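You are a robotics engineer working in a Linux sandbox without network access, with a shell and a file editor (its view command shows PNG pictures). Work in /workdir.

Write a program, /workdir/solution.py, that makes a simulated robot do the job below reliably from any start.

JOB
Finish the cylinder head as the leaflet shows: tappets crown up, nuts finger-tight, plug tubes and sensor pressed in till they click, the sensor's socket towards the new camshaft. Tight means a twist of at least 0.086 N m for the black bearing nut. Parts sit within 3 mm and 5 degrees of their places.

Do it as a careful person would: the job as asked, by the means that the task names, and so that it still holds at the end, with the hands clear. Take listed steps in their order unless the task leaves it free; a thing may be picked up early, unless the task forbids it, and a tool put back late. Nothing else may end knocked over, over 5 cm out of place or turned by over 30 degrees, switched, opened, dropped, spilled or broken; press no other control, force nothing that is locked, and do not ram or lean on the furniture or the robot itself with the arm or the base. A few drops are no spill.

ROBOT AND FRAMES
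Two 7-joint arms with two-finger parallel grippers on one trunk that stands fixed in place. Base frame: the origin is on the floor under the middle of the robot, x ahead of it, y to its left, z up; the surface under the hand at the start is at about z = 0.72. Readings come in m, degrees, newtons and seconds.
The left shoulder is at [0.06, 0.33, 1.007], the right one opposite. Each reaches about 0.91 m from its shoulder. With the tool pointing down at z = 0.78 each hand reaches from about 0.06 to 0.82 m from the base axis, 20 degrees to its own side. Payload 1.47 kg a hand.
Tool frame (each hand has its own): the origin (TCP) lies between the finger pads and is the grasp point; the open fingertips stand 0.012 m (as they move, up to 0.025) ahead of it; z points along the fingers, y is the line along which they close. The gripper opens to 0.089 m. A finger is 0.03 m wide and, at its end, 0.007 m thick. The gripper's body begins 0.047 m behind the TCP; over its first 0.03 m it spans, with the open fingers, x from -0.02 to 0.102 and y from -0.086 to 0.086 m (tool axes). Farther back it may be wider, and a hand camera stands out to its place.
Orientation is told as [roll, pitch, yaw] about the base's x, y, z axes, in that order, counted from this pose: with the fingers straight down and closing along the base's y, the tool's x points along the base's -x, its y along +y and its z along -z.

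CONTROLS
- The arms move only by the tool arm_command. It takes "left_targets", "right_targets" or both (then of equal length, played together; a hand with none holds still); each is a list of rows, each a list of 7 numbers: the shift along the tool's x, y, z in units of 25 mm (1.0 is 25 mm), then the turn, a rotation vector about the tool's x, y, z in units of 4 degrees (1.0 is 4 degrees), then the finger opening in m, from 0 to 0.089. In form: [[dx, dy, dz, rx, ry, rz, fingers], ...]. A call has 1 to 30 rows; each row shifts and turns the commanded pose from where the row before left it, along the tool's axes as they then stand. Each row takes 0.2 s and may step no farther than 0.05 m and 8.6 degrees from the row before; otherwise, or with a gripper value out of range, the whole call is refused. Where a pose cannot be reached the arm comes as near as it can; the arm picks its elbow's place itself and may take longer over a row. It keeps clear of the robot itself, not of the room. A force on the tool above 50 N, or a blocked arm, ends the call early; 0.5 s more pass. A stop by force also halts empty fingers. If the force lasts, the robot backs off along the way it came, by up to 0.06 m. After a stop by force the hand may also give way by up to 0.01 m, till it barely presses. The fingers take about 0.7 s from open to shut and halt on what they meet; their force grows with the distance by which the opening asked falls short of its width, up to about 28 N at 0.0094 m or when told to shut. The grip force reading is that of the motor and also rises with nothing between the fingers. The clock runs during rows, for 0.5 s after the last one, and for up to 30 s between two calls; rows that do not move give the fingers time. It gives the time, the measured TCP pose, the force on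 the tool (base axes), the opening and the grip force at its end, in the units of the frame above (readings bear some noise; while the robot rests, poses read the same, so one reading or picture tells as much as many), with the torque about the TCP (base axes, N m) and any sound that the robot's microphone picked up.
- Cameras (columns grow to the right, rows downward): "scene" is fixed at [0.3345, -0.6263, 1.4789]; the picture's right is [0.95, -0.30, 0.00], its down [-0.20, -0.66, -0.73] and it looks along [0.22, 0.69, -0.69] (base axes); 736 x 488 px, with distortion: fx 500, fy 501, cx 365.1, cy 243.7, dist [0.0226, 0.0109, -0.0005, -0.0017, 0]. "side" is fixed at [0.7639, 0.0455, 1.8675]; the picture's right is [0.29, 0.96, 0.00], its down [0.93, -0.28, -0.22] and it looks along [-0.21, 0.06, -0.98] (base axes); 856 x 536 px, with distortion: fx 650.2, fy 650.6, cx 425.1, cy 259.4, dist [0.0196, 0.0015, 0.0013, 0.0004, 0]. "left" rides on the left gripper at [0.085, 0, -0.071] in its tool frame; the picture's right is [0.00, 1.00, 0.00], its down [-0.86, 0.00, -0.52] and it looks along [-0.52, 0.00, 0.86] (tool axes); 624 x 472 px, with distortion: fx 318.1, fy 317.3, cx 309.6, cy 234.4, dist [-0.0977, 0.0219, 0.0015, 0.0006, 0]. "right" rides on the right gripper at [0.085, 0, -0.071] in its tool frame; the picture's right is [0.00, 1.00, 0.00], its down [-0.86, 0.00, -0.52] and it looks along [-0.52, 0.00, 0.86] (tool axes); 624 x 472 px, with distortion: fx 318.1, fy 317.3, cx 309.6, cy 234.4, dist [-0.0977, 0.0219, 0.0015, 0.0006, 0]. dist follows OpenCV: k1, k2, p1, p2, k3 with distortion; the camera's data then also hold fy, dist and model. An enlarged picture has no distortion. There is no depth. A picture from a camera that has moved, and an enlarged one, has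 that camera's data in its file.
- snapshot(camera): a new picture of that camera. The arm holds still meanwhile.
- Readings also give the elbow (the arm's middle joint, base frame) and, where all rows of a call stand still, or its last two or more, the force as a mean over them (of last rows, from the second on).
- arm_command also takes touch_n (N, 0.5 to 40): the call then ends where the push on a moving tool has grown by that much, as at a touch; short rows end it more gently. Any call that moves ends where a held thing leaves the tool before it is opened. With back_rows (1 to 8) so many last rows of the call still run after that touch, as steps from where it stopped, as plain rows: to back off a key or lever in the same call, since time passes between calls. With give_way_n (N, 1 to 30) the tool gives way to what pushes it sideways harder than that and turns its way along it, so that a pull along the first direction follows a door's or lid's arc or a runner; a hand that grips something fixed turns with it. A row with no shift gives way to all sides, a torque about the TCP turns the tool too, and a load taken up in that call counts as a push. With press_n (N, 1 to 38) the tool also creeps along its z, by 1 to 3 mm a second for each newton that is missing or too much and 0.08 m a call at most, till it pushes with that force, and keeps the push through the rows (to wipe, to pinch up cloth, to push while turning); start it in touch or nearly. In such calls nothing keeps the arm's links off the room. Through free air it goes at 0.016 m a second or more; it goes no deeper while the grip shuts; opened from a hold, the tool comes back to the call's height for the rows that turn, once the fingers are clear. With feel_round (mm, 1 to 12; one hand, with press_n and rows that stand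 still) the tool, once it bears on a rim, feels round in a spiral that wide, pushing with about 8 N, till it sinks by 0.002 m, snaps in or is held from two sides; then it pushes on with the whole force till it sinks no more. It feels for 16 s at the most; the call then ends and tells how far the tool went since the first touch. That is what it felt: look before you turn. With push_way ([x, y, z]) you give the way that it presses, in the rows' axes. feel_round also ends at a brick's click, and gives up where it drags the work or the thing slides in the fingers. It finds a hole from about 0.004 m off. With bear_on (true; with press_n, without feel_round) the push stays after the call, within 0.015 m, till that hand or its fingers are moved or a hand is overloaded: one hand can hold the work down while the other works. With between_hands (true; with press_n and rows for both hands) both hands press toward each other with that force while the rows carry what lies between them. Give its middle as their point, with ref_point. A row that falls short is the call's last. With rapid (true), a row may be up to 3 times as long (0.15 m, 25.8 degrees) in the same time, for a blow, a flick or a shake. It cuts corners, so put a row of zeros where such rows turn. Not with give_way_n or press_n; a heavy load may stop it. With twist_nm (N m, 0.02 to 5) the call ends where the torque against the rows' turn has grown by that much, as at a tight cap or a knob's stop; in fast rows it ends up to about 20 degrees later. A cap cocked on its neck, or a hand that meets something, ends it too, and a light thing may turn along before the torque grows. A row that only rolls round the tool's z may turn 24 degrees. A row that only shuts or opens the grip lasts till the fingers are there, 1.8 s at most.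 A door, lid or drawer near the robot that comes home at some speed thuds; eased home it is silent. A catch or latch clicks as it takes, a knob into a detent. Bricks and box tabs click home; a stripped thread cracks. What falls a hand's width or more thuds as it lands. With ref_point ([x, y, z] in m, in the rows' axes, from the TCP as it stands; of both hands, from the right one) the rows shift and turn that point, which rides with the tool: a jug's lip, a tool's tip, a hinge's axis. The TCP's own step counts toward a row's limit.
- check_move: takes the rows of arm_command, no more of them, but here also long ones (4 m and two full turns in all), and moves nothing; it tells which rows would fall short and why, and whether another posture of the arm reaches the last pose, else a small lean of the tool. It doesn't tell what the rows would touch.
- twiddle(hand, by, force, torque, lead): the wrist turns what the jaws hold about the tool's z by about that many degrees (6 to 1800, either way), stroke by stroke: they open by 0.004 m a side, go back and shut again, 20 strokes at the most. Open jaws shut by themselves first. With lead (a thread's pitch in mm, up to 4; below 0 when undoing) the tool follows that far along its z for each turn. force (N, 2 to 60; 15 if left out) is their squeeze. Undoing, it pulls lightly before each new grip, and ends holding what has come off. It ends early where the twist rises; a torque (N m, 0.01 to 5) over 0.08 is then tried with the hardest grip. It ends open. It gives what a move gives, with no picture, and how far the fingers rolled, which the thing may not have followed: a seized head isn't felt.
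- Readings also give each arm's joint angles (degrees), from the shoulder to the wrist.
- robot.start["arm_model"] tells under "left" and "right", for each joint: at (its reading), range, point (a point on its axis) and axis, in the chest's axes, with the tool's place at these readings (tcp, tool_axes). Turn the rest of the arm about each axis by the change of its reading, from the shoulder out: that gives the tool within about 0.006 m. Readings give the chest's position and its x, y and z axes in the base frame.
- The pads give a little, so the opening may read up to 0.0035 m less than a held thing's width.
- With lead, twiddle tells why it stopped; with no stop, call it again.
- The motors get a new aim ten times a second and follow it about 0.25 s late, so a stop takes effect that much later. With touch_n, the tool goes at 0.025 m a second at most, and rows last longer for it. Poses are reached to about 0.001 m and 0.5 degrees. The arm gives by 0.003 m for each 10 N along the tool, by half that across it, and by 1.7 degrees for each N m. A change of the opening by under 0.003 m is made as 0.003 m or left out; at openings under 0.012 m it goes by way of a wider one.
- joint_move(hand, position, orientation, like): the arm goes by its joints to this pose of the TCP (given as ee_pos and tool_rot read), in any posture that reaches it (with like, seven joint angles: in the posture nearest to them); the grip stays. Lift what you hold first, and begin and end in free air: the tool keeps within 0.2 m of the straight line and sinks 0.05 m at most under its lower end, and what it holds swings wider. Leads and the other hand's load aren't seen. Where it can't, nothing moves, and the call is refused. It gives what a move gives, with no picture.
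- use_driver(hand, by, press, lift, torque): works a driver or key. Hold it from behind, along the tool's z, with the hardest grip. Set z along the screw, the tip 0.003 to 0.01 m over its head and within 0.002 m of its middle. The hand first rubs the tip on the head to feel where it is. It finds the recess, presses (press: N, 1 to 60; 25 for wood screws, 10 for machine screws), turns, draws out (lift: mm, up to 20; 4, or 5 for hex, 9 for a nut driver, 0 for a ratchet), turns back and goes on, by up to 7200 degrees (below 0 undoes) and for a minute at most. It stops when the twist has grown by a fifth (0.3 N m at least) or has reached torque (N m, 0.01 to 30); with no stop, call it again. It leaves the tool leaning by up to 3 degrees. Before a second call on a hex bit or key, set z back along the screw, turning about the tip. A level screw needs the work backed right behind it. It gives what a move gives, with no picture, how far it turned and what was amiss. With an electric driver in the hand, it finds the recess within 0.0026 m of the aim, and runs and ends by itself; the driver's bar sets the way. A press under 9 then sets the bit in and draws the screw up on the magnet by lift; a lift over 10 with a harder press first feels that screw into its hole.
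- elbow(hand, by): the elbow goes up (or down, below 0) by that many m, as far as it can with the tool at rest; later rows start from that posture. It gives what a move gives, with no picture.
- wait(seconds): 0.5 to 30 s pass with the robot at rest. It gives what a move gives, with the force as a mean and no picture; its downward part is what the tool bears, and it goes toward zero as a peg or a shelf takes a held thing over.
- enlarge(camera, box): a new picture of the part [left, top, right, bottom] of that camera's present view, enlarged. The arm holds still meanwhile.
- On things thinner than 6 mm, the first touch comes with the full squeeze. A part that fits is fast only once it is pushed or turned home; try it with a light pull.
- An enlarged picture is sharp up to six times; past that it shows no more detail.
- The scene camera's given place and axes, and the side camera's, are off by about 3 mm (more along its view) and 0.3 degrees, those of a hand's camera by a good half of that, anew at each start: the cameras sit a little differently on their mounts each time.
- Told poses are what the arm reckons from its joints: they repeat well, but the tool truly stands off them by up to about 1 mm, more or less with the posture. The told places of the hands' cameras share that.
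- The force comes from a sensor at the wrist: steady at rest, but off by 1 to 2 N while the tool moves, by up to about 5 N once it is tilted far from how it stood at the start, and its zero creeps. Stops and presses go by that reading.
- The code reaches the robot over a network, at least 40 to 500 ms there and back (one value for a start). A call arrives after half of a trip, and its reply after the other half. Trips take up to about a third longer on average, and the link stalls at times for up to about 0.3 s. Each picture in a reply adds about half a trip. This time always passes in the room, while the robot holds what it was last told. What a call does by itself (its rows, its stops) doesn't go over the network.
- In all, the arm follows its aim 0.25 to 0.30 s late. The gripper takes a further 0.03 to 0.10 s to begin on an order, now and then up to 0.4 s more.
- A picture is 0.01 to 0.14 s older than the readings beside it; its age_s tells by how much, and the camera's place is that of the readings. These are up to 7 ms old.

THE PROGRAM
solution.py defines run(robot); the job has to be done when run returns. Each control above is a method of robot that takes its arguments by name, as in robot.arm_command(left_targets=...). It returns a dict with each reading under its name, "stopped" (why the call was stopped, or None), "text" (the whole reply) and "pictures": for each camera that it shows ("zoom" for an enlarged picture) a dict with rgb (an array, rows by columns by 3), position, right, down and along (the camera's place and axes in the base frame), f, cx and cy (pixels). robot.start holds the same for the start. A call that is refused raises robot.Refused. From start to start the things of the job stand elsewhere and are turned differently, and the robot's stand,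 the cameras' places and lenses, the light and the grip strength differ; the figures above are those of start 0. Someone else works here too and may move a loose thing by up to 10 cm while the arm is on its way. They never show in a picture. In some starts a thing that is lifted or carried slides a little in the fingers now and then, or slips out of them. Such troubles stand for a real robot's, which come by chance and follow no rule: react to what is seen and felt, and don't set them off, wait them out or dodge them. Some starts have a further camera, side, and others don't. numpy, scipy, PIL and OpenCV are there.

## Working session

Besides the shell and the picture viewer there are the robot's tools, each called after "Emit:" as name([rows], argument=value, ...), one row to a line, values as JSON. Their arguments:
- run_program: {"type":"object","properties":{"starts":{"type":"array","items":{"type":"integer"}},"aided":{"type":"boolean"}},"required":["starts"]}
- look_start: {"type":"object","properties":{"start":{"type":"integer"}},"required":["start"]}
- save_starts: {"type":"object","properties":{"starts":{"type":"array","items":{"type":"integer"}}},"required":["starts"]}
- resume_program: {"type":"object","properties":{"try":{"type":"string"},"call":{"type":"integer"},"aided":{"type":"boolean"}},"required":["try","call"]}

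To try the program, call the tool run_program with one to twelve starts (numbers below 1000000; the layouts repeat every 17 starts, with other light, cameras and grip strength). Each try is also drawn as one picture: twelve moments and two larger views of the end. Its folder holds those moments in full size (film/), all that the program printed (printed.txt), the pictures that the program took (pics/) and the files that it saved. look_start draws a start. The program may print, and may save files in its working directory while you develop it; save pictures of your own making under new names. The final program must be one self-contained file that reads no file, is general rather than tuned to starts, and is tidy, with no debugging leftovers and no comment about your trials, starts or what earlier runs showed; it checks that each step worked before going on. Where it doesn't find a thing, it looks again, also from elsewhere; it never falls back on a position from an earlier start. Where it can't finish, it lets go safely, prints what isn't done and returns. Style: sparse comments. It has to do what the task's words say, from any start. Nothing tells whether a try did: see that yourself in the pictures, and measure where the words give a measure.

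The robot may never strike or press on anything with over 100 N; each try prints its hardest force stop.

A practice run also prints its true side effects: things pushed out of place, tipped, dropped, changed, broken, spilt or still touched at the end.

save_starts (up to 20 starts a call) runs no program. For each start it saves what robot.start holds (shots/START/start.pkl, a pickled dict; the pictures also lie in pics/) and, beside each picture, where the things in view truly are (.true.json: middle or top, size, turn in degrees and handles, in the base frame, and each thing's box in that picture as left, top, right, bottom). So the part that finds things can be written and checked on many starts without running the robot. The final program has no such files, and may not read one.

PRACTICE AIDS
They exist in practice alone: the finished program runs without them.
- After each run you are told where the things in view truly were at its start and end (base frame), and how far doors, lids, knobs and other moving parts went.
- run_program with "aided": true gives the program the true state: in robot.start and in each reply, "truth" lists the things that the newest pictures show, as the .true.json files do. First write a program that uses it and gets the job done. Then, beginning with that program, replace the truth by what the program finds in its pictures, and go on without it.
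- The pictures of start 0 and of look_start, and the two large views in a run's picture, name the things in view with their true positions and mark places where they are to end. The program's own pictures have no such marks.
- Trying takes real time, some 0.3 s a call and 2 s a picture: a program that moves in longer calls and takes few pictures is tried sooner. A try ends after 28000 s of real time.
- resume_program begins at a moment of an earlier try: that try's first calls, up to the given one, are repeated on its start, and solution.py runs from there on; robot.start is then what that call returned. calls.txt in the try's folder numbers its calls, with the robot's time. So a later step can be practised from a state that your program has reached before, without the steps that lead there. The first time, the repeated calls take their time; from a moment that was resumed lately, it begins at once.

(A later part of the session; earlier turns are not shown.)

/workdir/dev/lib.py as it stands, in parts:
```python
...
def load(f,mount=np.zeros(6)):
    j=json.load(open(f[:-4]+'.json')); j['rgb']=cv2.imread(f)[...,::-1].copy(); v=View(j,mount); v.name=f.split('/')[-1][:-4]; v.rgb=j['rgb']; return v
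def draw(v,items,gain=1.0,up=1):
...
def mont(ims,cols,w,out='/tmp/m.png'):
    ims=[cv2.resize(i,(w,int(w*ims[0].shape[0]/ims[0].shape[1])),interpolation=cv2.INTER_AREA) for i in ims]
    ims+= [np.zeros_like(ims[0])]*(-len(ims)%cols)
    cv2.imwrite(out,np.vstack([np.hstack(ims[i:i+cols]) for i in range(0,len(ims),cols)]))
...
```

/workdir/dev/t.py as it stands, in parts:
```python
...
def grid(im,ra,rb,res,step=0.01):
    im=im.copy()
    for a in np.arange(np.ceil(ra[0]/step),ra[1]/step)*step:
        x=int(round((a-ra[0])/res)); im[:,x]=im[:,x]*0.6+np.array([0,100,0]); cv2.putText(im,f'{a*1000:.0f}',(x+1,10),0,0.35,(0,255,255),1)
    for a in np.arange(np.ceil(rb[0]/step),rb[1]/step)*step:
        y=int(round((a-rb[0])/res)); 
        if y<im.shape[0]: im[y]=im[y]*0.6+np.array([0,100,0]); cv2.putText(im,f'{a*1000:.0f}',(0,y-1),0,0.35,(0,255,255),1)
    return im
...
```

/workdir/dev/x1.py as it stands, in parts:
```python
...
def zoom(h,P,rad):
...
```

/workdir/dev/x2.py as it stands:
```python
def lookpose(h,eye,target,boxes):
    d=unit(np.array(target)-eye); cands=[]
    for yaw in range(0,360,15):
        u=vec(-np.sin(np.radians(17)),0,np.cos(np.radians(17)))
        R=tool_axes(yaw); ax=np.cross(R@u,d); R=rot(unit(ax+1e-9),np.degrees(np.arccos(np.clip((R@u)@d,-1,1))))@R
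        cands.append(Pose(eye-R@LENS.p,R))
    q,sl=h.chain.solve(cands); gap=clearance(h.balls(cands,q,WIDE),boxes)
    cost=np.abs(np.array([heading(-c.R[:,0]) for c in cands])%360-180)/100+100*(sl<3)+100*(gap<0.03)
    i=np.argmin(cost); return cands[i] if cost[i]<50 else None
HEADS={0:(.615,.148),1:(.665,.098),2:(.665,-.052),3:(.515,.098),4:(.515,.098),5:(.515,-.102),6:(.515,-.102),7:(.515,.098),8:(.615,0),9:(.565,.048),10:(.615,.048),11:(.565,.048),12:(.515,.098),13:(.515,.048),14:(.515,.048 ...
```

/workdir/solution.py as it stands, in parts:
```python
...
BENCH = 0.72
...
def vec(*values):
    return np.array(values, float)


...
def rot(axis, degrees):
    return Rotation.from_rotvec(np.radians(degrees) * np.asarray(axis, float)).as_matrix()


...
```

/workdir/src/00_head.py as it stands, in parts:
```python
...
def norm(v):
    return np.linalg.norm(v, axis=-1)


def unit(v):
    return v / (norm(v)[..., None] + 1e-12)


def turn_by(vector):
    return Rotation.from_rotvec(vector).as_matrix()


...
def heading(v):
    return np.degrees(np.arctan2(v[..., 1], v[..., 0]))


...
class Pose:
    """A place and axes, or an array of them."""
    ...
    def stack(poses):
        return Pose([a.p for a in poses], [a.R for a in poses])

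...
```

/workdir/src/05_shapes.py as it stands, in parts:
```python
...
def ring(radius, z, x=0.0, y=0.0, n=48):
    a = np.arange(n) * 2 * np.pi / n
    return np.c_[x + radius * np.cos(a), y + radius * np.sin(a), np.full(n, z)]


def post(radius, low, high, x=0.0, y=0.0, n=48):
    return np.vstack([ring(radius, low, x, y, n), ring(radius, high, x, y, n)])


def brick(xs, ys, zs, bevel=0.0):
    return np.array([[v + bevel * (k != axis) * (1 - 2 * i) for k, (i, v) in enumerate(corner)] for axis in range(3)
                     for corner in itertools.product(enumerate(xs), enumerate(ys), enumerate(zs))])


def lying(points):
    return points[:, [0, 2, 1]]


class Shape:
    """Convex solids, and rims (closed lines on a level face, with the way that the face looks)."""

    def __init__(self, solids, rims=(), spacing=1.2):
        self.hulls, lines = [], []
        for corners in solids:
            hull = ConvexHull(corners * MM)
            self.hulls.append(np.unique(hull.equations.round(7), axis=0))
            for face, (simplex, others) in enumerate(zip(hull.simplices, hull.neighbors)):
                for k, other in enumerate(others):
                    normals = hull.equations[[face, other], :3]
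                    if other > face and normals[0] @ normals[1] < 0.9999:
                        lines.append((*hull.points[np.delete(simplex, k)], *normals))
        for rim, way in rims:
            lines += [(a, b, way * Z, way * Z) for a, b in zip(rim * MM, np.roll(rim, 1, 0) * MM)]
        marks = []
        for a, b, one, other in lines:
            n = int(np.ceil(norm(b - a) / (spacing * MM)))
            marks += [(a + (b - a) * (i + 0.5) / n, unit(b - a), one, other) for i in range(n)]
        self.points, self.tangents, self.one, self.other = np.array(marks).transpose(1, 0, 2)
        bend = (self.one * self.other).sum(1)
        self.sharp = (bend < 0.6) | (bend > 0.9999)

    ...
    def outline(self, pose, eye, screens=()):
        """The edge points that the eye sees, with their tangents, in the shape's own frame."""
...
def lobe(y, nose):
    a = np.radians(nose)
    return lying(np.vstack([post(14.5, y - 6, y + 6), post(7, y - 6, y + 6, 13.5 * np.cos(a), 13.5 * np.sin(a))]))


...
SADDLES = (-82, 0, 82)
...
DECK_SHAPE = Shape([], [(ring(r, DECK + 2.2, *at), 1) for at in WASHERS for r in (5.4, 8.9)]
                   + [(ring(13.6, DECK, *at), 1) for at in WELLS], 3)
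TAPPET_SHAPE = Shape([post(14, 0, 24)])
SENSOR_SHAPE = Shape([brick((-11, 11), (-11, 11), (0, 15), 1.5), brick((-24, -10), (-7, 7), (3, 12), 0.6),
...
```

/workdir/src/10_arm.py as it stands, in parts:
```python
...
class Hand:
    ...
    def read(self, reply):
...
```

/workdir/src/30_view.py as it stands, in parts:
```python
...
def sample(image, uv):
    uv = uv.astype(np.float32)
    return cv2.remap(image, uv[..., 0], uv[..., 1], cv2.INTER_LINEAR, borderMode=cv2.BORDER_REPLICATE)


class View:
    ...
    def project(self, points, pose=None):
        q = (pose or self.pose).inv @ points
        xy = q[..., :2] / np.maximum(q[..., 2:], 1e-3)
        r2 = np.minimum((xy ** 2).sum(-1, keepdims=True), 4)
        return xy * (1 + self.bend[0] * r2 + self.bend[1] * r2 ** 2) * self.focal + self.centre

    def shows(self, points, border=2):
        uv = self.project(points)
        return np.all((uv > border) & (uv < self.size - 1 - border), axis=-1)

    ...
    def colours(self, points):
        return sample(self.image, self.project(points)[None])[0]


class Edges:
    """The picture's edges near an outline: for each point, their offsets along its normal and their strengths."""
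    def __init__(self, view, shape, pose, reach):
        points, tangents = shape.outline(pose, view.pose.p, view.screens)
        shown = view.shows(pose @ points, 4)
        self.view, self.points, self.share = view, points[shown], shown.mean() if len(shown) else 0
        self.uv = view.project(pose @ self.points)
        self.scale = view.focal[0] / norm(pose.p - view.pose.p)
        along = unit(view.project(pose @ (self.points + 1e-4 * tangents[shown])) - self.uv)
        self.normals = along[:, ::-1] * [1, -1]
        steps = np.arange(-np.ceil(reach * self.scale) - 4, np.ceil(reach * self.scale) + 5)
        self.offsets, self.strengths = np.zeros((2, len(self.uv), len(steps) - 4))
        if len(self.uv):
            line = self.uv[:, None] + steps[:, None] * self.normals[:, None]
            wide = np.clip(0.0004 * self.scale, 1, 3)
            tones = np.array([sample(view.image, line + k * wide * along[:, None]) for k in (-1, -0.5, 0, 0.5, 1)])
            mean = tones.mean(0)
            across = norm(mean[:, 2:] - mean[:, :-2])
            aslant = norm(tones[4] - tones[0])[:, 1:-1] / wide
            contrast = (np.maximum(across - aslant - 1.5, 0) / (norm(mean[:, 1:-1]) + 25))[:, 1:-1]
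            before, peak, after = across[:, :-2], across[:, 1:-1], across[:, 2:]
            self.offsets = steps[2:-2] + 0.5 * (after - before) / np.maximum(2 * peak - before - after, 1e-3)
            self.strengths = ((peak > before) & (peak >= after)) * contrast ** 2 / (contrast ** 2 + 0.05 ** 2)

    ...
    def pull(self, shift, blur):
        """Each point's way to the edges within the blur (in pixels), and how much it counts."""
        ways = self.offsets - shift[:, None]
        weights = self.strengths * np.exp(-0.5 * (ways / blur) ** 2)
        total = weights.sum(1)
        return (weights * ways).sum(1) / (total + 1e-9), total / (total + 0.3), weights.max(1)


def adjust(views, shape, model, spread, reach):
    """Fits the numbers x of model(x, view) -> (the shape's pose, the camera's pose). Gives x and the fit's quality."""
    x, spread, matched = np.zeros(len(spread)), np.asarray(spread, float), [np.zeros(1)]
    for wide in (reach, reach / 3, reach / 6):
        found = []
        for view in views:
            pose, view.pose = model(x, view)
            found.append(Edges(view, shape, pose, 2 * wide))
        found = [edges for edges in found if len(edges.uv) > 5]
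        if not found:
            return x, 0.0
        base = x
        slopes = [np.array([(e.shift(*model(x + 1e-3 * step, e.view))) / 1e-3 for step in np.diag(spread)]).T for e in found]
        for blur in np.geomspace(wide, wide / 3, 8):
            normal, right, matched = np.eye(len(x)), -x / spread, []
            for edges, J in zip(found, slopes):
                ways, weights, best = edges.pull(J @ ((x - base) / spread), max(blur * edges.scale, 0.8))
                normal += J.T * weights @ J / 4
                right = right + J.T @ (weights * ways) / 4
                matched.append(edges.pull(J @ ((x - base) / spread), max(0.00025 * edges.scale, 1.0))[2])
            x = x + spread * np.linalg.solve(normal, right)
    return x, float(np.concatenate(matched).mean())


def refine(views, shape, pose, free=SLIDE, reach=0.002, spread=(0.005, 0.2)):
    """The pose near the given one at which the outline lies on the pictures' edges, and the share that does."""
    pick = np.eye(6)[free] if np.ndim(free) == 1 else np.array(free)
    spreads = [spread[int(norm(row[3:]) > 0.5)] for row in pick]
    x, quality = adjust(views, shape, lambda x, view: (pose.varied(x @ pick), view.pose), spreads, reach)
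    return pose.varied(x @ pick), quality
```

View /tmp/m.png

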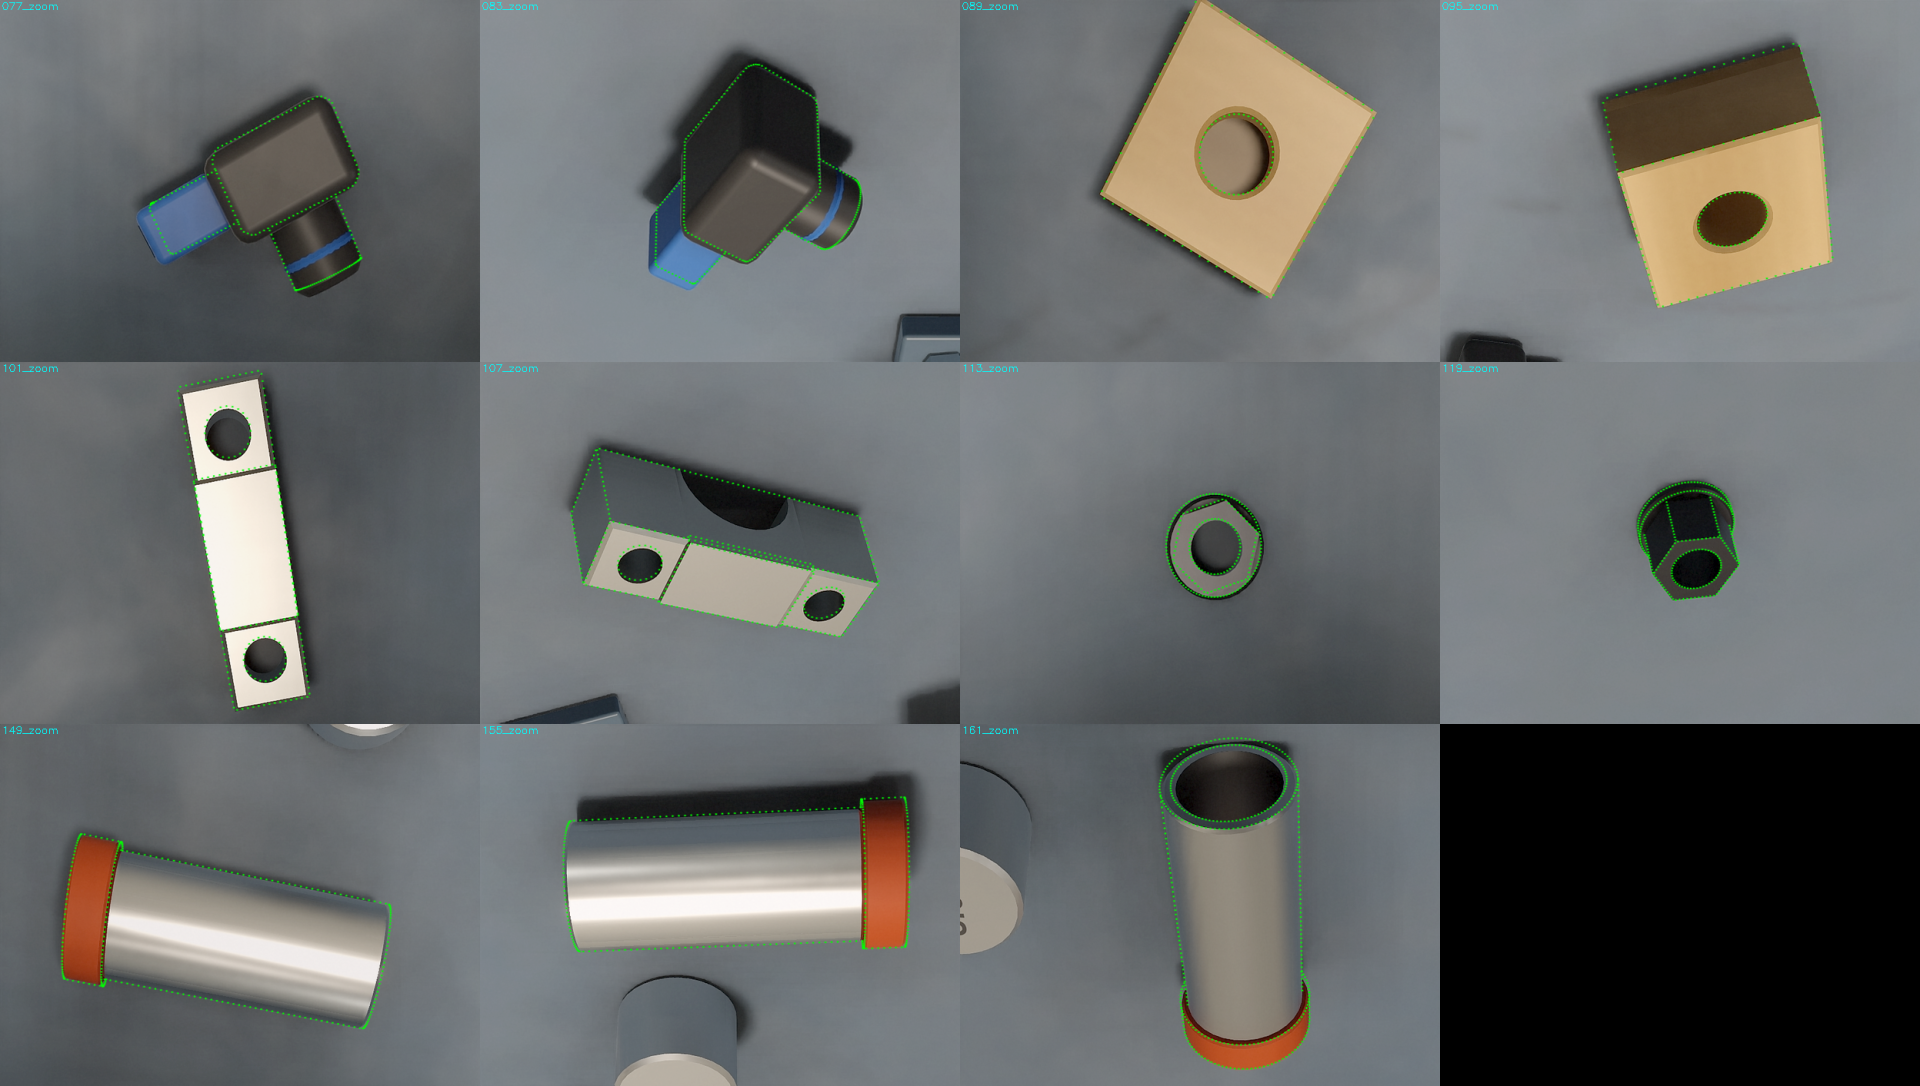

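```bash
cd /workdir && python3 - <<'EOF'
import re
s=open('src/05_shapes.py').read()
old=s[s.index('def post('):s.index('def lying(')]
new='''def post(radius, low, high, x=0.0, y=0.0, n=48):
    return np.vstack([ring(radius, low, x, y, n), ring(radius, high, x, y, n)])


def turned(*profile):
    return np.vstack([ring(radius, z) for radius, z in profile])


def brick(xs, ys, zs, edge=0.0, steps=1):
    """A box whose edges are chamfered, or rounded in more steps."""
    ball = unit(np.array([w for w in itertools.product(range(steps + 1), repeat=3) if sum(w) == steps], float))
    return np.vstack([[xs[i], ys[j], zs[k]] + edge * (ball - 1) * (2 * vec(i, j, k) - 1)
                      for i, j, k in itertools.product((0, 1), repeat=3)])


'''
s=s.replace(old,new).replace('(bend < 0.6)','(bend < 0.72)')
open('src/05_shapes.py','w').write(s)
EOF
cat > dev/v2.py <<'EOF'
from lib import *
cal=np.load('/workdir/dev/cal008.npy')[:6]
def L(*n): return [load(f'/workdir/runs/008_start5/pics/{i:03d}_zoom.png',cal) for i in n]
ims=[]
def score(vs,sh,p):
    t=[]
    for v in vs:
        e=Edges(v,sh,p,0.001); t.append(e.pull(np.zeros(len(e.uv)),0.0002*e.scale)[2])
    t=np.concatenate(t); return t.sum()-0.35*len(t)
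def dims(vs,build,d,pose,free,passes=3,span=1.6):
    for ps in range(passes):
        pose,q=refine(vs,build(**d),pose,free,0.001)
        for k in d:
            c=[d[k]+x for x in np.linspace(-span,span,17)/(1+ps)]; c=[x for x in c if not(k[0]=='c' and x<0.1)]
            d[k]=round(float(c[int(np.argmax([score(vs,build(**{**d,k:x}),pose) for x in c]))]),2)
    print(d,pose.p*1000,round(q,2))
    for v in vs: ims.append(draw(v,[(build(**d),pose)],1.6))
    return pose
def P(p,r): return Pose(np.array(p)/1000,turn_by(np.radians(r)))
if __name__=='__main__':
  dims(L(77,83),lambda x0,x1,w,h,c,sx,sw,s0,s1,r,l,c2:Shape([brick((x0,x1),(-w,w),(0,h),c,3),brick((sx,-10),(-sw,sw),(s0,s1),1,3),turned((r-c2,l),(r,l+c2),(r,1))],spacing=0.8),
     dict(x0=-12,x1=11,w=11,h=15.5,c=2.5,sx=-26,sw=7,s0=2.5,s1=12.5,r=6.5,l=-13.5,c2=1),P([629.33,-321.54,732.46],[-48.94,94.23,-94.23]),FREE)
  dims(L(89,95),lambda w,h,c,r,r2:Shape([brick((-w,w),(-w,w),(0,h),c)],[(ring(r,h-(r2-r)),1),(ring(r2,h),1)],1),dict(w=20,h=20,c=1,r=7.3,r2=8.3),P([567.2,-372.51,720.5],[0,0,-179.8]),SLIDE)
  dims(L(101,107),lambda l,w,h,c,m,h2,r,a:Shape([brick((-l,l),(-w,w),(0,h),c),brick((-m,m),(-w,w),(15,h2))],[(ring(r,h,x,n=24),1) for x in (-a,a)],0.8),dict(l=30,w=8,h=20,c=.8,m=14,h2=21.5,r=4.4,a=21),P([372.56,-320.47,720.7],[0,0,145.09]),SLIDE)
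  dims(L(113,119),lambda R,f,H,h,r:Shape([post(R,0,f),post(H,1,h,n=6)],[(ring(r,h),1)],0.5),dict(R=8.3,f=2,H=7.5,h=11.5,r=4.3),P([435.87,-439.78,720.7],[0,0,-12.08]),SLIDE,span=0.8)
  dims(L(149,155,161),lambda r,c,R,a,b,c2,i:Shape([turned((r-c,0),(r,c),(r,60)),turned((R,a),(R,b-c2),(R-c2,b))],[(ring(i,0),-1)],0.8),dict(r=12.4,c=.8,R=14,a=56,b=64,c2=.6,i=10.3),P([516.04,175.21,732.78],[-65.03,76.26,83.21]),FREE,span=0.8)
  vs=L(155,161,51,71,50,70); t=json.load(open(glob.glob('/workdir/shots/5/pics/*scene.true.json')[0])); 
  print([(k['name'],k['centre']) for k in t if 'tapp' in k['name']])
  mont(ims,4,480)
EOF
cd dev && python3 v2.py
```

```text
{'x0': -12.0, 'x1': 11.47, 'w': 10.9, 'h': 15.3, 'c': 2.4, 'sx': -26.43, 'sw': 6.7, 's0': 2.87, 's1': 12.57, 'r': 6.47, 'l': -13.4, 'c2': 1.3} [ 629.25 -321.3   732.42] 0.76
{'w': 20.1, 'h': 20.9, 'c': 0.9, 'r': 8.43, 'r2': 8.43} [ 567.14 -372.5   720.5 ] 0.77
{'l': 30.0, 'w': 8.07, 'h': 20.53, 'c': 0.8, 'm': 14.17, 'h2': 21.8, 'r': 4.47, 'a': 20.97} [ 372.19 -320.26  720.7 ] 0.6
{'R': 8.35, 'f': 1.72, 'H': 7.57, 'h': 11.55, 'r': 4.33} [ 435.94 -439.67  720.7 ] 0.68
{'r': 12.37, 'c': 0.72, 'R': 13.75, 'a': 55.35, 'b': 64.03, 'c2': 0.17, 'i': 9.7} [515.87 175.18 733.51] 0.71Traceback (most recent call last):
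  File "/workdir/dev/v2.py", line 28, in <module>
    print([(k['name'],k['centre']) for k in t if 'tapp' in k['name']])
                                                           ~^^^^^^^^
TypeError: string indices must be integers, not 'str'
```

View /tmp/m.png

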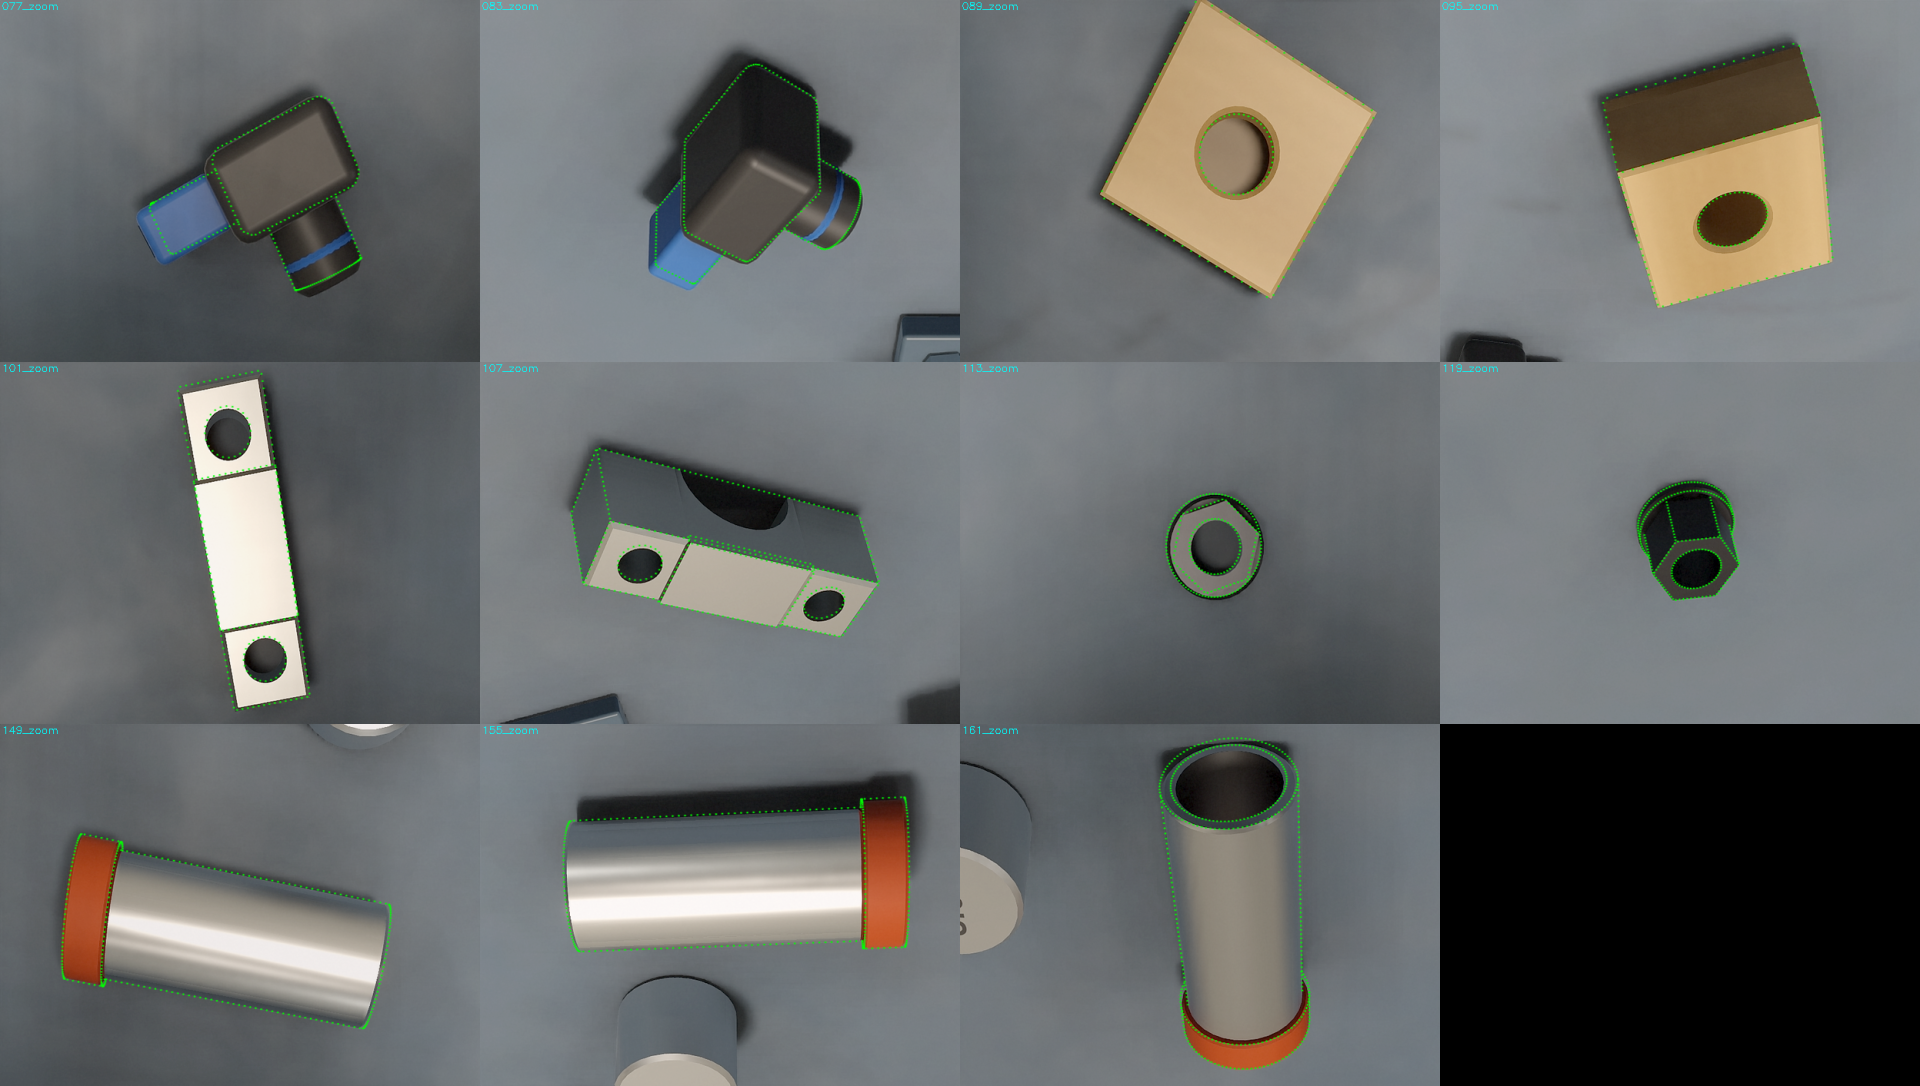

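```bash
cd /workdir && python3 - <<'EOF'
s=open('src/05_shapes.py').read()
s=s[:s.index('TAPPET_SHAPE')]+'''TAPPET_SHAPE = Shape([turned((13.2, 0), (14, 0.8), (14, 23.2), (13.2, 24))])
SENSOR_SHAPE = Shape([brick((-12, 12), (-11, 11), (0, 15.3), 2.5, 3), brick((-26.4, -10), (-6.7, 6.7), (2.8, 12.5), 1, 3),
                      turned((5.2, -13.4), (6.5, -12.1), (6.5, 1))], spacing=0.8)
CAM_SHAPE = Shape([lying(post(r, a, b)) for r, a, b in ((11, -140, 160), (24, 158, 166), (14.5, 71, 73), (14.5, 91, 93))]
                  + [lying(post(12, y - 9, y + 9)) for y in SADDLES]
                  + [lobe(y + side, nose) for y, nose in zip(SADDLES, (-30, 210, 90)) for side in (-23, 23)], spacing=2)
CAP_SHAPE = Shape([brick((-30, 30), (-8, 8), (0, 20), 0.8), brick((-14, 14), (-8, 8), (15, 21.2))],
                  [(ring(4.45, z, x, n=24), way) for x in (-21, 21) for z, way in ((20, 1), (0, -1))])
NUT_SHAPE = Shape([post(8.3, 0, 1.4), post(7.5, 1, 11, n=6)], [(ring(4.3, 11), 1), (ring(4.3, 0), -1)], 0.7)
TUBE_SHAPE = Shape([turned((11.7, 0), (12.4, 0.7), (12.4, 60)), post(13.7, 55.5, 64)],
                   [(ring(9.7, 64), 1), (ring(9.7, 0), -1)])
BLOCK_SHAPE = Shape([brick((-20, 20), (-20, 20), (0, 20), 1)], [(ring(8.4, 20), 1), (ring(7.3, 19), 1)], 2)
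'''
open('src/05_shapes.py','w').write(s)
EOF
python3 - <<'EOF'
import json,glob
t=json.load(open(glob.glob('/workdir/shots/5/pics/*scene.true.json')[0])); print(t.keys())
for k,v in t.items():
    if isinstance(v,list): print(v[0], v[6], v[7], v[-1],sep='\n')
    else: print(k,v)
EOF
cat > dev/v3.py <<'EOF'
from lib import *
ims=[]
for s in (20,23,26,30,33,19):
    fs=sorted(glob.glob(f'/workdir/runs/010_start{s}/pics/*zoom.png'))
    for f in (fs[0],fs[3],fs[4],fs[6]): ims.append(draw(load(f),[]))
mont(ims,6,320)
EOF
rm -f /tmp/m.png; cd dev; python3 v3.py
```

```text
dict_keys(['time_s', 'things'])
time_s 0.0
{'name': 'bucket tappet', 'centre': [0.617, 0.19, 0.732], 'size': [0.028, 0.028, 0.024], 'yaw': -87.0, 'tilt': 0, 'foot_top_z': [0.72, 0.744], 'box': [307, 176, 313, 189]}
{'name': 'inlet camshaft', 'centre': [0.327, -0.089, 0.75], 'size': [0.306, 0.052, 0.053], 'yaw': -90.0, 'tilt': 5, 'foot_top_z': [0.721, 0.779], 'box': [212, 230, 292, 329]}
{'name': 'bearing cap', 'centre': [0.672, -0.066, 0.73], 'size': [0.016, 0.06, 0.02], 'yaw': 53.0, 'tilt': 0, 'foot_top_z': [0.72, 0.74], 'box': [375, 220, 402, 232]}
{'name': 'plug tube', 'centre': [0.639, 0.038, 0.733], 'size': [0.028, 0.028, 0.064], 'yaw': -154.0, 'tilt': 89, 'foot_top_z': [0.719, 0.748], 'box': [351, 197, 363, 208]}
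```

View /tmp/m.png

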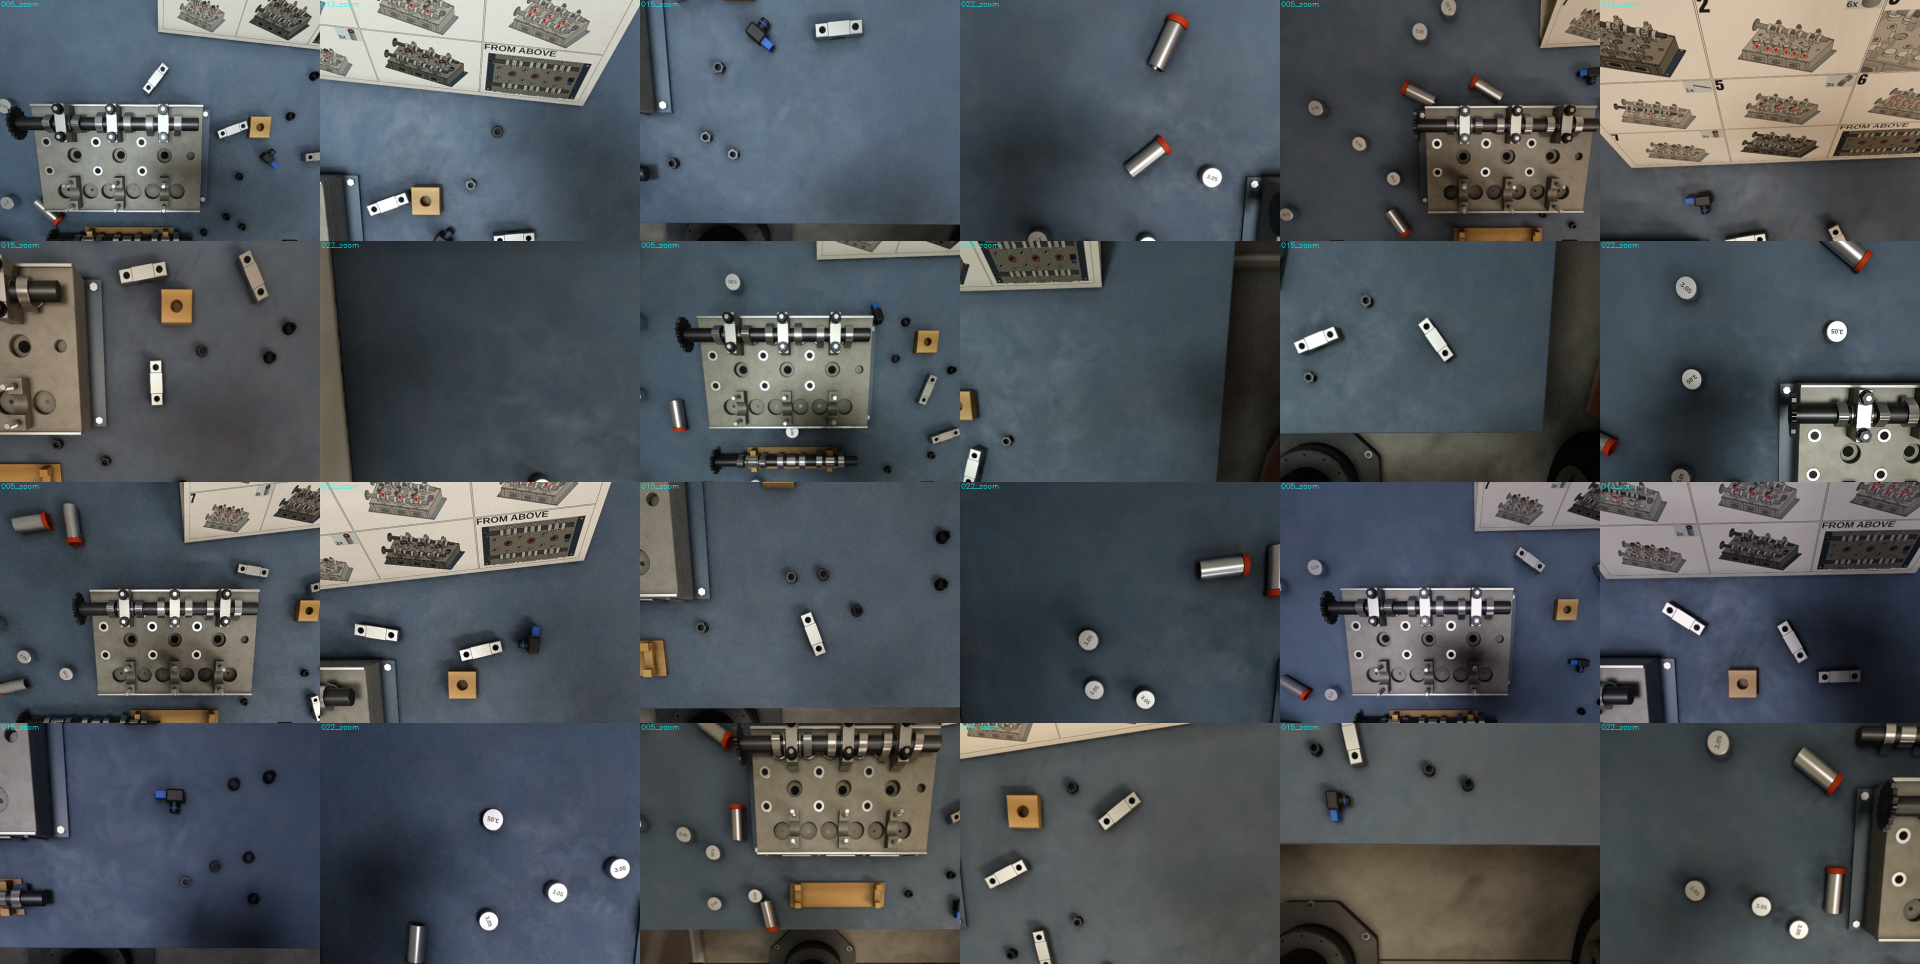

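```bash
cd /workdir && python3 - <<'EOF'
s=open('src/05_shapes.py').read()
s=s.replace("        self.hulls, lines = [], []\n","        self.solids, self.hulls, lines = [corners * MM for corners in solids], [], []\n")
open('src/05_shapes.py','w').write(s)
EOF
cat > src/06_kinds.py <<'EOF'


def is_red(c):
    return (c[..., 0] > 1.7 * c[..., 1] + 6) & (c[..., 0] > 1.7 * c[..., 2] + 6)


def is_blue(c):
    return (c[..., 2] > 1.9 * c[..., 0] + 6) & (c[..., 2] > 1.3 * c[..., 1])


def is_wood(c):
    return (c[..., 0] > 1.6 * c[..., 2] + 6) & (c[..., 1] > 1.15 * c[..., 2]) & ~is_red(c)


def rest(height, *turns):
    """How a part lies on the bench: the height of its origin in mm and the turns that lay it down."""
    R = np.eye(3)
    for axis, degrees in turns:
        R = rot(axis, degrees) @ R
    return Pose([0, 0, BENCH + height * MM], R)


class Kind:
    def __init__(self, name, shape, rests, period, grips=(), colour=None):
        self.name, self.shape, self.rests, self.period, self.grips, self.colour = name, shape, rests, period, grips, colour
        corners = np.vstack(shape.solids)
        self.middle, self.half = (corners.max(0) + corners.min(0)) / 2, np.ptp(corners, axis=0) / 2
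        self.radius = norm(corners - self.middle).max()

    def looks_right(self, views, pose):
        if self.colour is None:
            return True
        test, points = self.colour[0], pose @ (self.colour[1] * MM)
        return any(np.mean(test(view.colours(points)) & view.shows(points)) > 0.3 for view in views)


TAPPET = Kind("tappet", TAPPET_SHAPE, [rest(0), rest(14, (Y, 90))], 0)
SENSOR = Kind("sensor", SENSOR_SHAPE, [rest(11, (X, 90)), rest(11, (X, -90)), rest(15.3, (X, 180)), rest(12, (Y, 90))], 360,
              colour=(is_blue, brick((-24, -17), (-3, 3), (5, 10))))
CAMSHAFT = Kind("camshaft", CAM_SHAPE, [rest(30), rest(20, (X, 2.3))], 360)
CAP = Kind("bearing cap", CAP_SHAPE, [rest(0), rest(8, (X, 90)), rest(21.2, (X, 180))], 180)
NUT = Kind("nut", NUT_SHAPE, [rest(0), rest(11, (X, 180)), rest(8.2, (Z, 30), (Y, 99))], 60)
TUBE = Kind("plug tube", TUBE_SHAPE, [rest(12.4, (Y, 88.6)), rest(0), rest(64, (X, 180))], 0,
            colour=(is_red, ring(12, 61, n=12)))
BLOCK = Kind("block", BLOCK_SHAPE, [rest(0)], 90, colour=(is_wood, ring(14, 20, n=12)))
EOF
cat > src/35_search.py <<'EOF'


# ---------------------------------------------------------------- searching the bench

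class Plan:
    """Pictures redrawn on a level rectangle."""

    def __init__(self, views, low, high, height, cell=MM):
        self.low, self.cell, self.height = np.array(low[:2]), cell, height
        xs, ys = np.meshgrid(*[np.arange(low[k], high[k], cell) for k in (0, 1)], indexing="ij")
        self.grid = np.stack([xs, ys, np.full_like(xs, height)], -1)
        self.layers = []
        for view in views:
            uv = view.project(self.grid)
            open_to_view = np.zeros(view.image.shape[:2], np.uint8)
            open_to_view[4:-4, 4:-4] = 1
            for shape, pose in view.screens:
                for corners in shape.solids:
                    cv2.fillConvexPoly(open_to_view, cv2.convexHull(view.project(pose @ corners).astype(np.int32)), 0)
            blur = 0.5 * cell * view.focal[0] / (view.pose.p[2] - height)
            self.layers.append((sample(cv2.GaussianBlur(view.image, (0, 0), blur), uv), sample(open_to_view, uv) > 0))

    def where(self, test):
        return np.any([test(image) & seen for image, seen in self.layers], axis=0).astype(np.float32)

    def edges(self):
        """How clear an edge each cell has, for eight directions of its normal."""
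        maps = np.zeros((8, *self.grid.shape[:2]), np.float32)
        for image, seen in self.layers:
            if seen.any():
                part = tuple(slice(i.min(), i.max() + 1) for i in np.nonzero(seen))
                gx, gy = [cv2.Sobel(image[part], -1, dx, 1 - dx, scale=0.25) for dx in (0, 1)]
                slopes = [norm(gx * np.cos(a) + gy * np.sin(a)) for a in np.arange(8, dtype=np.float32) * np.pi / 8]
                level = norm(image[part]) + 25
                for k in range(8):
                    contrast = np.maximum(slopes[k] - 1.3 * slopes[k - 4] - 1.5, 0) / level * seen[part]
                    maps[k][part] = np.maximum(maps[k][part], contrast ** 2 / (contrast ** 2 + 0.08 ** 2))
        return maps

    def gather(self, maps, offsets):
        """For each cell, the mean of the maps at these offsets from it."""
        total = np.zeros(self.grid.shape[:2], np.float32)
        for image, step in zip(maps, np.round(offsets[:, :2] / self.cell).astype(int)):
            if np.all(np.abs(step) < total.shape):
                to, source = [tuple(slice(max(0, s * d), n + min(0, s * d)) for d, n in zip(step, total.shape))
                              for s in (-1, 1)]
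                total[to] += image[source]
        return total / len(offsets)

    def peaks(self, scores, least, apart):
        """The best places of a series of score maps, best first, each with the number of its map."""
        best, which = np.zeros(self.grid.shape[:2], np.float32), np.zeros(self.grid.shape[:2], int)
        for k, score in enumerate(scores):
            which[score > best] = k
            best = np.maximum(best, score)
        tops = (best > least) & (best == cv2.dilate(best, np.ones((int(apart / self.cell) | 1,) * 2)))
        return [(self.grid[tops][i], which[tops][i]) for i in np.argsort(-best[tops])]


def search(views, shape, lie, yaws, low, high, level, cell=MM, colour=None, most=25):
    """Likely poses of a shape that lies in a given way; level is the height of its clearest edges."""
    plan = Plan(views, low, high, level, cell)
    maps, tint = plan.edges(), plan.where(colour[0]) if colour else None
    middle = plan.grid.mean((0, 1))
    eye = views[0].pose.p if len(views) == 1 else middle + 0.5 * Z
    poses = [Pose([*middle[:2], lie.p[2]], rot(Z, yaw) @ lie.R) for yaw in yaws]

    def flat(points):
        return eye + (points - eye) * (level - eye[2]) / (points - eye)[:, 2:] - middle

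    def score(pose):
        points, tangents = [a[::1 + len(a) // 110] for a in shape.outline(pose, eye)]
        offsets = flat(pose @ points)
        ways = np.round(heading(flat(pose @ (points + 1e-4 * tangents)) - offsets) / 22.5 + 4).astype(int) % 8
        fit = plan.gather([maps[k] for k in ways], offsets)
        return fit * (plan.gather(itertools.repeat(tint), flat(pose @ (colour[1] * MM))) > 0.3) if colour else fit

    return [Pose([*at[:2], lie.p[2]], poses[k].R) for at, k in plan.peaks(map(score, poses), 0.25, 8 * cell)[:most]]


def spot(views, kind, lie, low, high):
    """Parts of a kind that lie in a given way, as (quality, pose)."""
    top = (lie @ np.vstack(kind.shape.solids))[:, 2].max()
    upright = abs(lie.R[2, 2]) > 0.99
    period = (kind.period or 1) if upright else 360
    level = top if upright and kind is not CAMSHAFT else (lie @ kind.middle)[2]
    cell = 2 * MM if kind is CAMSHAFT else MM
    yaws = np.arange(0, period, np.degrees(3 * cell / kind.radius))
    found = []
    for pose in search(views, kind.shape, lie, yaws, low, high, level, cell, kind.colour):
        near = [view for view in views if view.shows(pose @ kind.middle, -kind.radius * view.focal[0])]
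        fits = [refine(group, kind.shape, pose, reach=0.003)
                for group in ([near] if kind is CAMSHAFT else [[view] for view in near])]
        pose, quality = max(fits, key=lambda fit: fit[1], default=(pose, 0))
        if kind.looks_right(near, pose):
            found.append((quality, pose))
    return found
EOF
python3 - <<'EOF'
s=open('/workdir/src/30_view.py').read()
s=s.replace("""        self.view, self.points, self.share = view, points[shown], shown.mean() if len(shown) else 0
""","""        self.view, self.points = view, points[shown]
        self.share = shown.sum() / max(1, len(shape.outline(pose, view.pose.p)[0]) if view.screens else len(shown))
""")
s=s.replace("    return x, float(np.concatenate(matched).mean())","    return x, float(np.concatenate(matched).mean() * min(1, 1.6 * sum(e.share for e in found)))")
open('/workdir/src/30_view.py','w').write(s)
EOF
cat > dev/v3.py <<'EOF'
from lib import *
exec(open('/workdir/dev/x2.py').read())
HB=Shape([brick((-112,100),(-147,147),(0,70)),brick((-100,85),(-140,168),(70,128))],spacing=50)
for s in map(int,sys.argv[1:]):
    vs=[load(f) for f in sorted(glob.glob(f'/workdir/runs/010_start{s}/pics/*zoom.png'))]
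    t=time.time()
    c=search(vs[:1],DECK_SHAPE,Pose([0,0,BENCH]),np.arange(-20,21,1.5),(.35,-.35),(.85,.35),0.792,1.5*MM,most=4)
    r=[refine(vs[:1],DECK_SHAPE,p,reach=0.003) for p in c]; H,q=max(r,key=lambda a:a[1]); print(s,'head',H.p*1000,heading(H.R[:,0]).round(2),HEADS[s%17],[round(a[1],2) for a in r],round(time.time()-t,1))
    for v in vs: v.screens=[(HB,H)]
    T=[k for f in glob.glob(f'/workdir/shots/{s%17}/pics/*.true.json') for k in json.load(open(f))['things']]
    for kind in (TAPPET,SENSOR,CAMSHAFT,CAP,NUT,TUBE,BLOCK):
        t=time.time(); out=[]
        for lie in kind.rests[:2 if kind in (SENSOR,CAMSHAFT) else 1]: out+=spot(vs[1:],kind,lie,H@[-.28,-.6,0],H@[.33,.58,0])
        out.sort(key=lambda a:-a[0]); txt=[]
        for q,p in out[:10]:
            m=p@kind.middle; d=[norm(m[:2]-k['centre'][:2]) for k in T if kind.name in k['name']]
            txt.append(f'{q:.2f}'+('*' if d and min(d)<0.007 else 'L' if m[0]>H.p[0]+.19 else ''))
        print(' ',kind.name,round(time.time()-t,1),' '.join(txt))
EOF
cd dev; python3 v3.py 20 26 33
```

```text
20 head [516.65  98.85 720.  ] -0.12 (0.515, 0.098) [0.92, 0.46, 0.29, 0.45] 0.5
  tappet 2.0 0.72* 0.71* 0.63* 0.63* 0.62* 0.61* 0.42 0.41 0.39 0.38
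  sensor 8.8 0.64 0.35 0.28 0.27 0.25 0.24 0.20 0.19 0.19 0.19
  camshaft 13.5 0.58* 0.38* 0.23 0.22L 0.22 0.21 0.21 0.19 0.19 0.19L
  bearing cap 3.5 0.73* 0.71* 0.67* 0.51L 0.47 0.47 0.46 0.45L 0.43 0.41
  nut 1.8 0.74* 0.74* 0.73* 0.73* 0.72 0.71 0.55 0.51 0.48 0.46
  plug tube 5.3 0.76 0.76 0.71* 0.66* 0.39 0.32 0.30 0.29 0.29 0.28
  block 1.8 0.68 0.30 0.28 0.26 0.24 0.22 0.22 0.20 0.19 0.15
26 head [564.52  48.95 720.  ] 0.07 (0.565, 0.048) [0.85, 0.42, 0.26, 0.42] 0.4
  tappet 1.4 0.62* 0.61* 0.61* 0.60* 0.58* 0.55* 0.48 0.44 0.43 0.40
  sensor 7.0 0.47 0.33 0.28 0.27 0.26 0.25
  camshaft 17.2 0.39* 0.27 0.24* 0.21 0.21 0.20 0.20 0.20 0.20 0.19
  bearing cap 3.9 0.75* 0.74* 0.67* 0.54 0.53 0.52 0.49 0.48 0.46 0.46
  nut 1.7 0.75* 0.75* 0.74* 0.72* 0.69* 0.51 0.49 0.47 0.47 0.47
  plug tube 5.9 0.72* 0.71* 0.66* 0.36L 0.35 0.27 0.24 0.19
  block 2.7 0.63 0.41 0.40 0.40 0.39 0.37 0.35 0.35 0.33 0.32
33 head [515.76  46.67 720.  ] -0.09 (0.515, 0.048) [0.92, 0.45, 0.28, 0.42] 0.5
  tappet 1.8 0.75* 0.74* 0.72* 0.66* 0.65* 0.63* 0.45L 0.44 0.42 0.38L
  sensor 8.4 0.47 0.35 0.31 0.25 0.23 0.23 0.23 0.23 0.13 0.13
  camshaft 16.1 0.57* 0.34 0.32 0.29 0.23 0.22 0.22 0.22 0.22 0.21
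  bearing cap 3.9 0.73* 0.72* 0.65* 0.57 0.51 0.49 0.49 0.41 0.40 0.39
  nut 2.0 0.76* 0.74* 0.71 0.67* 0.67* 0.56 0.50 0.49 0.48 0.47
  plug tube 6.1 0.64* 0.58* 0.58 0.58* 0.48* 0.47* 0.37* 0.28 0.21 0.21
  block 2.1 0.67 0.35 0.33 0.31 0.21 0.20 0.19
```

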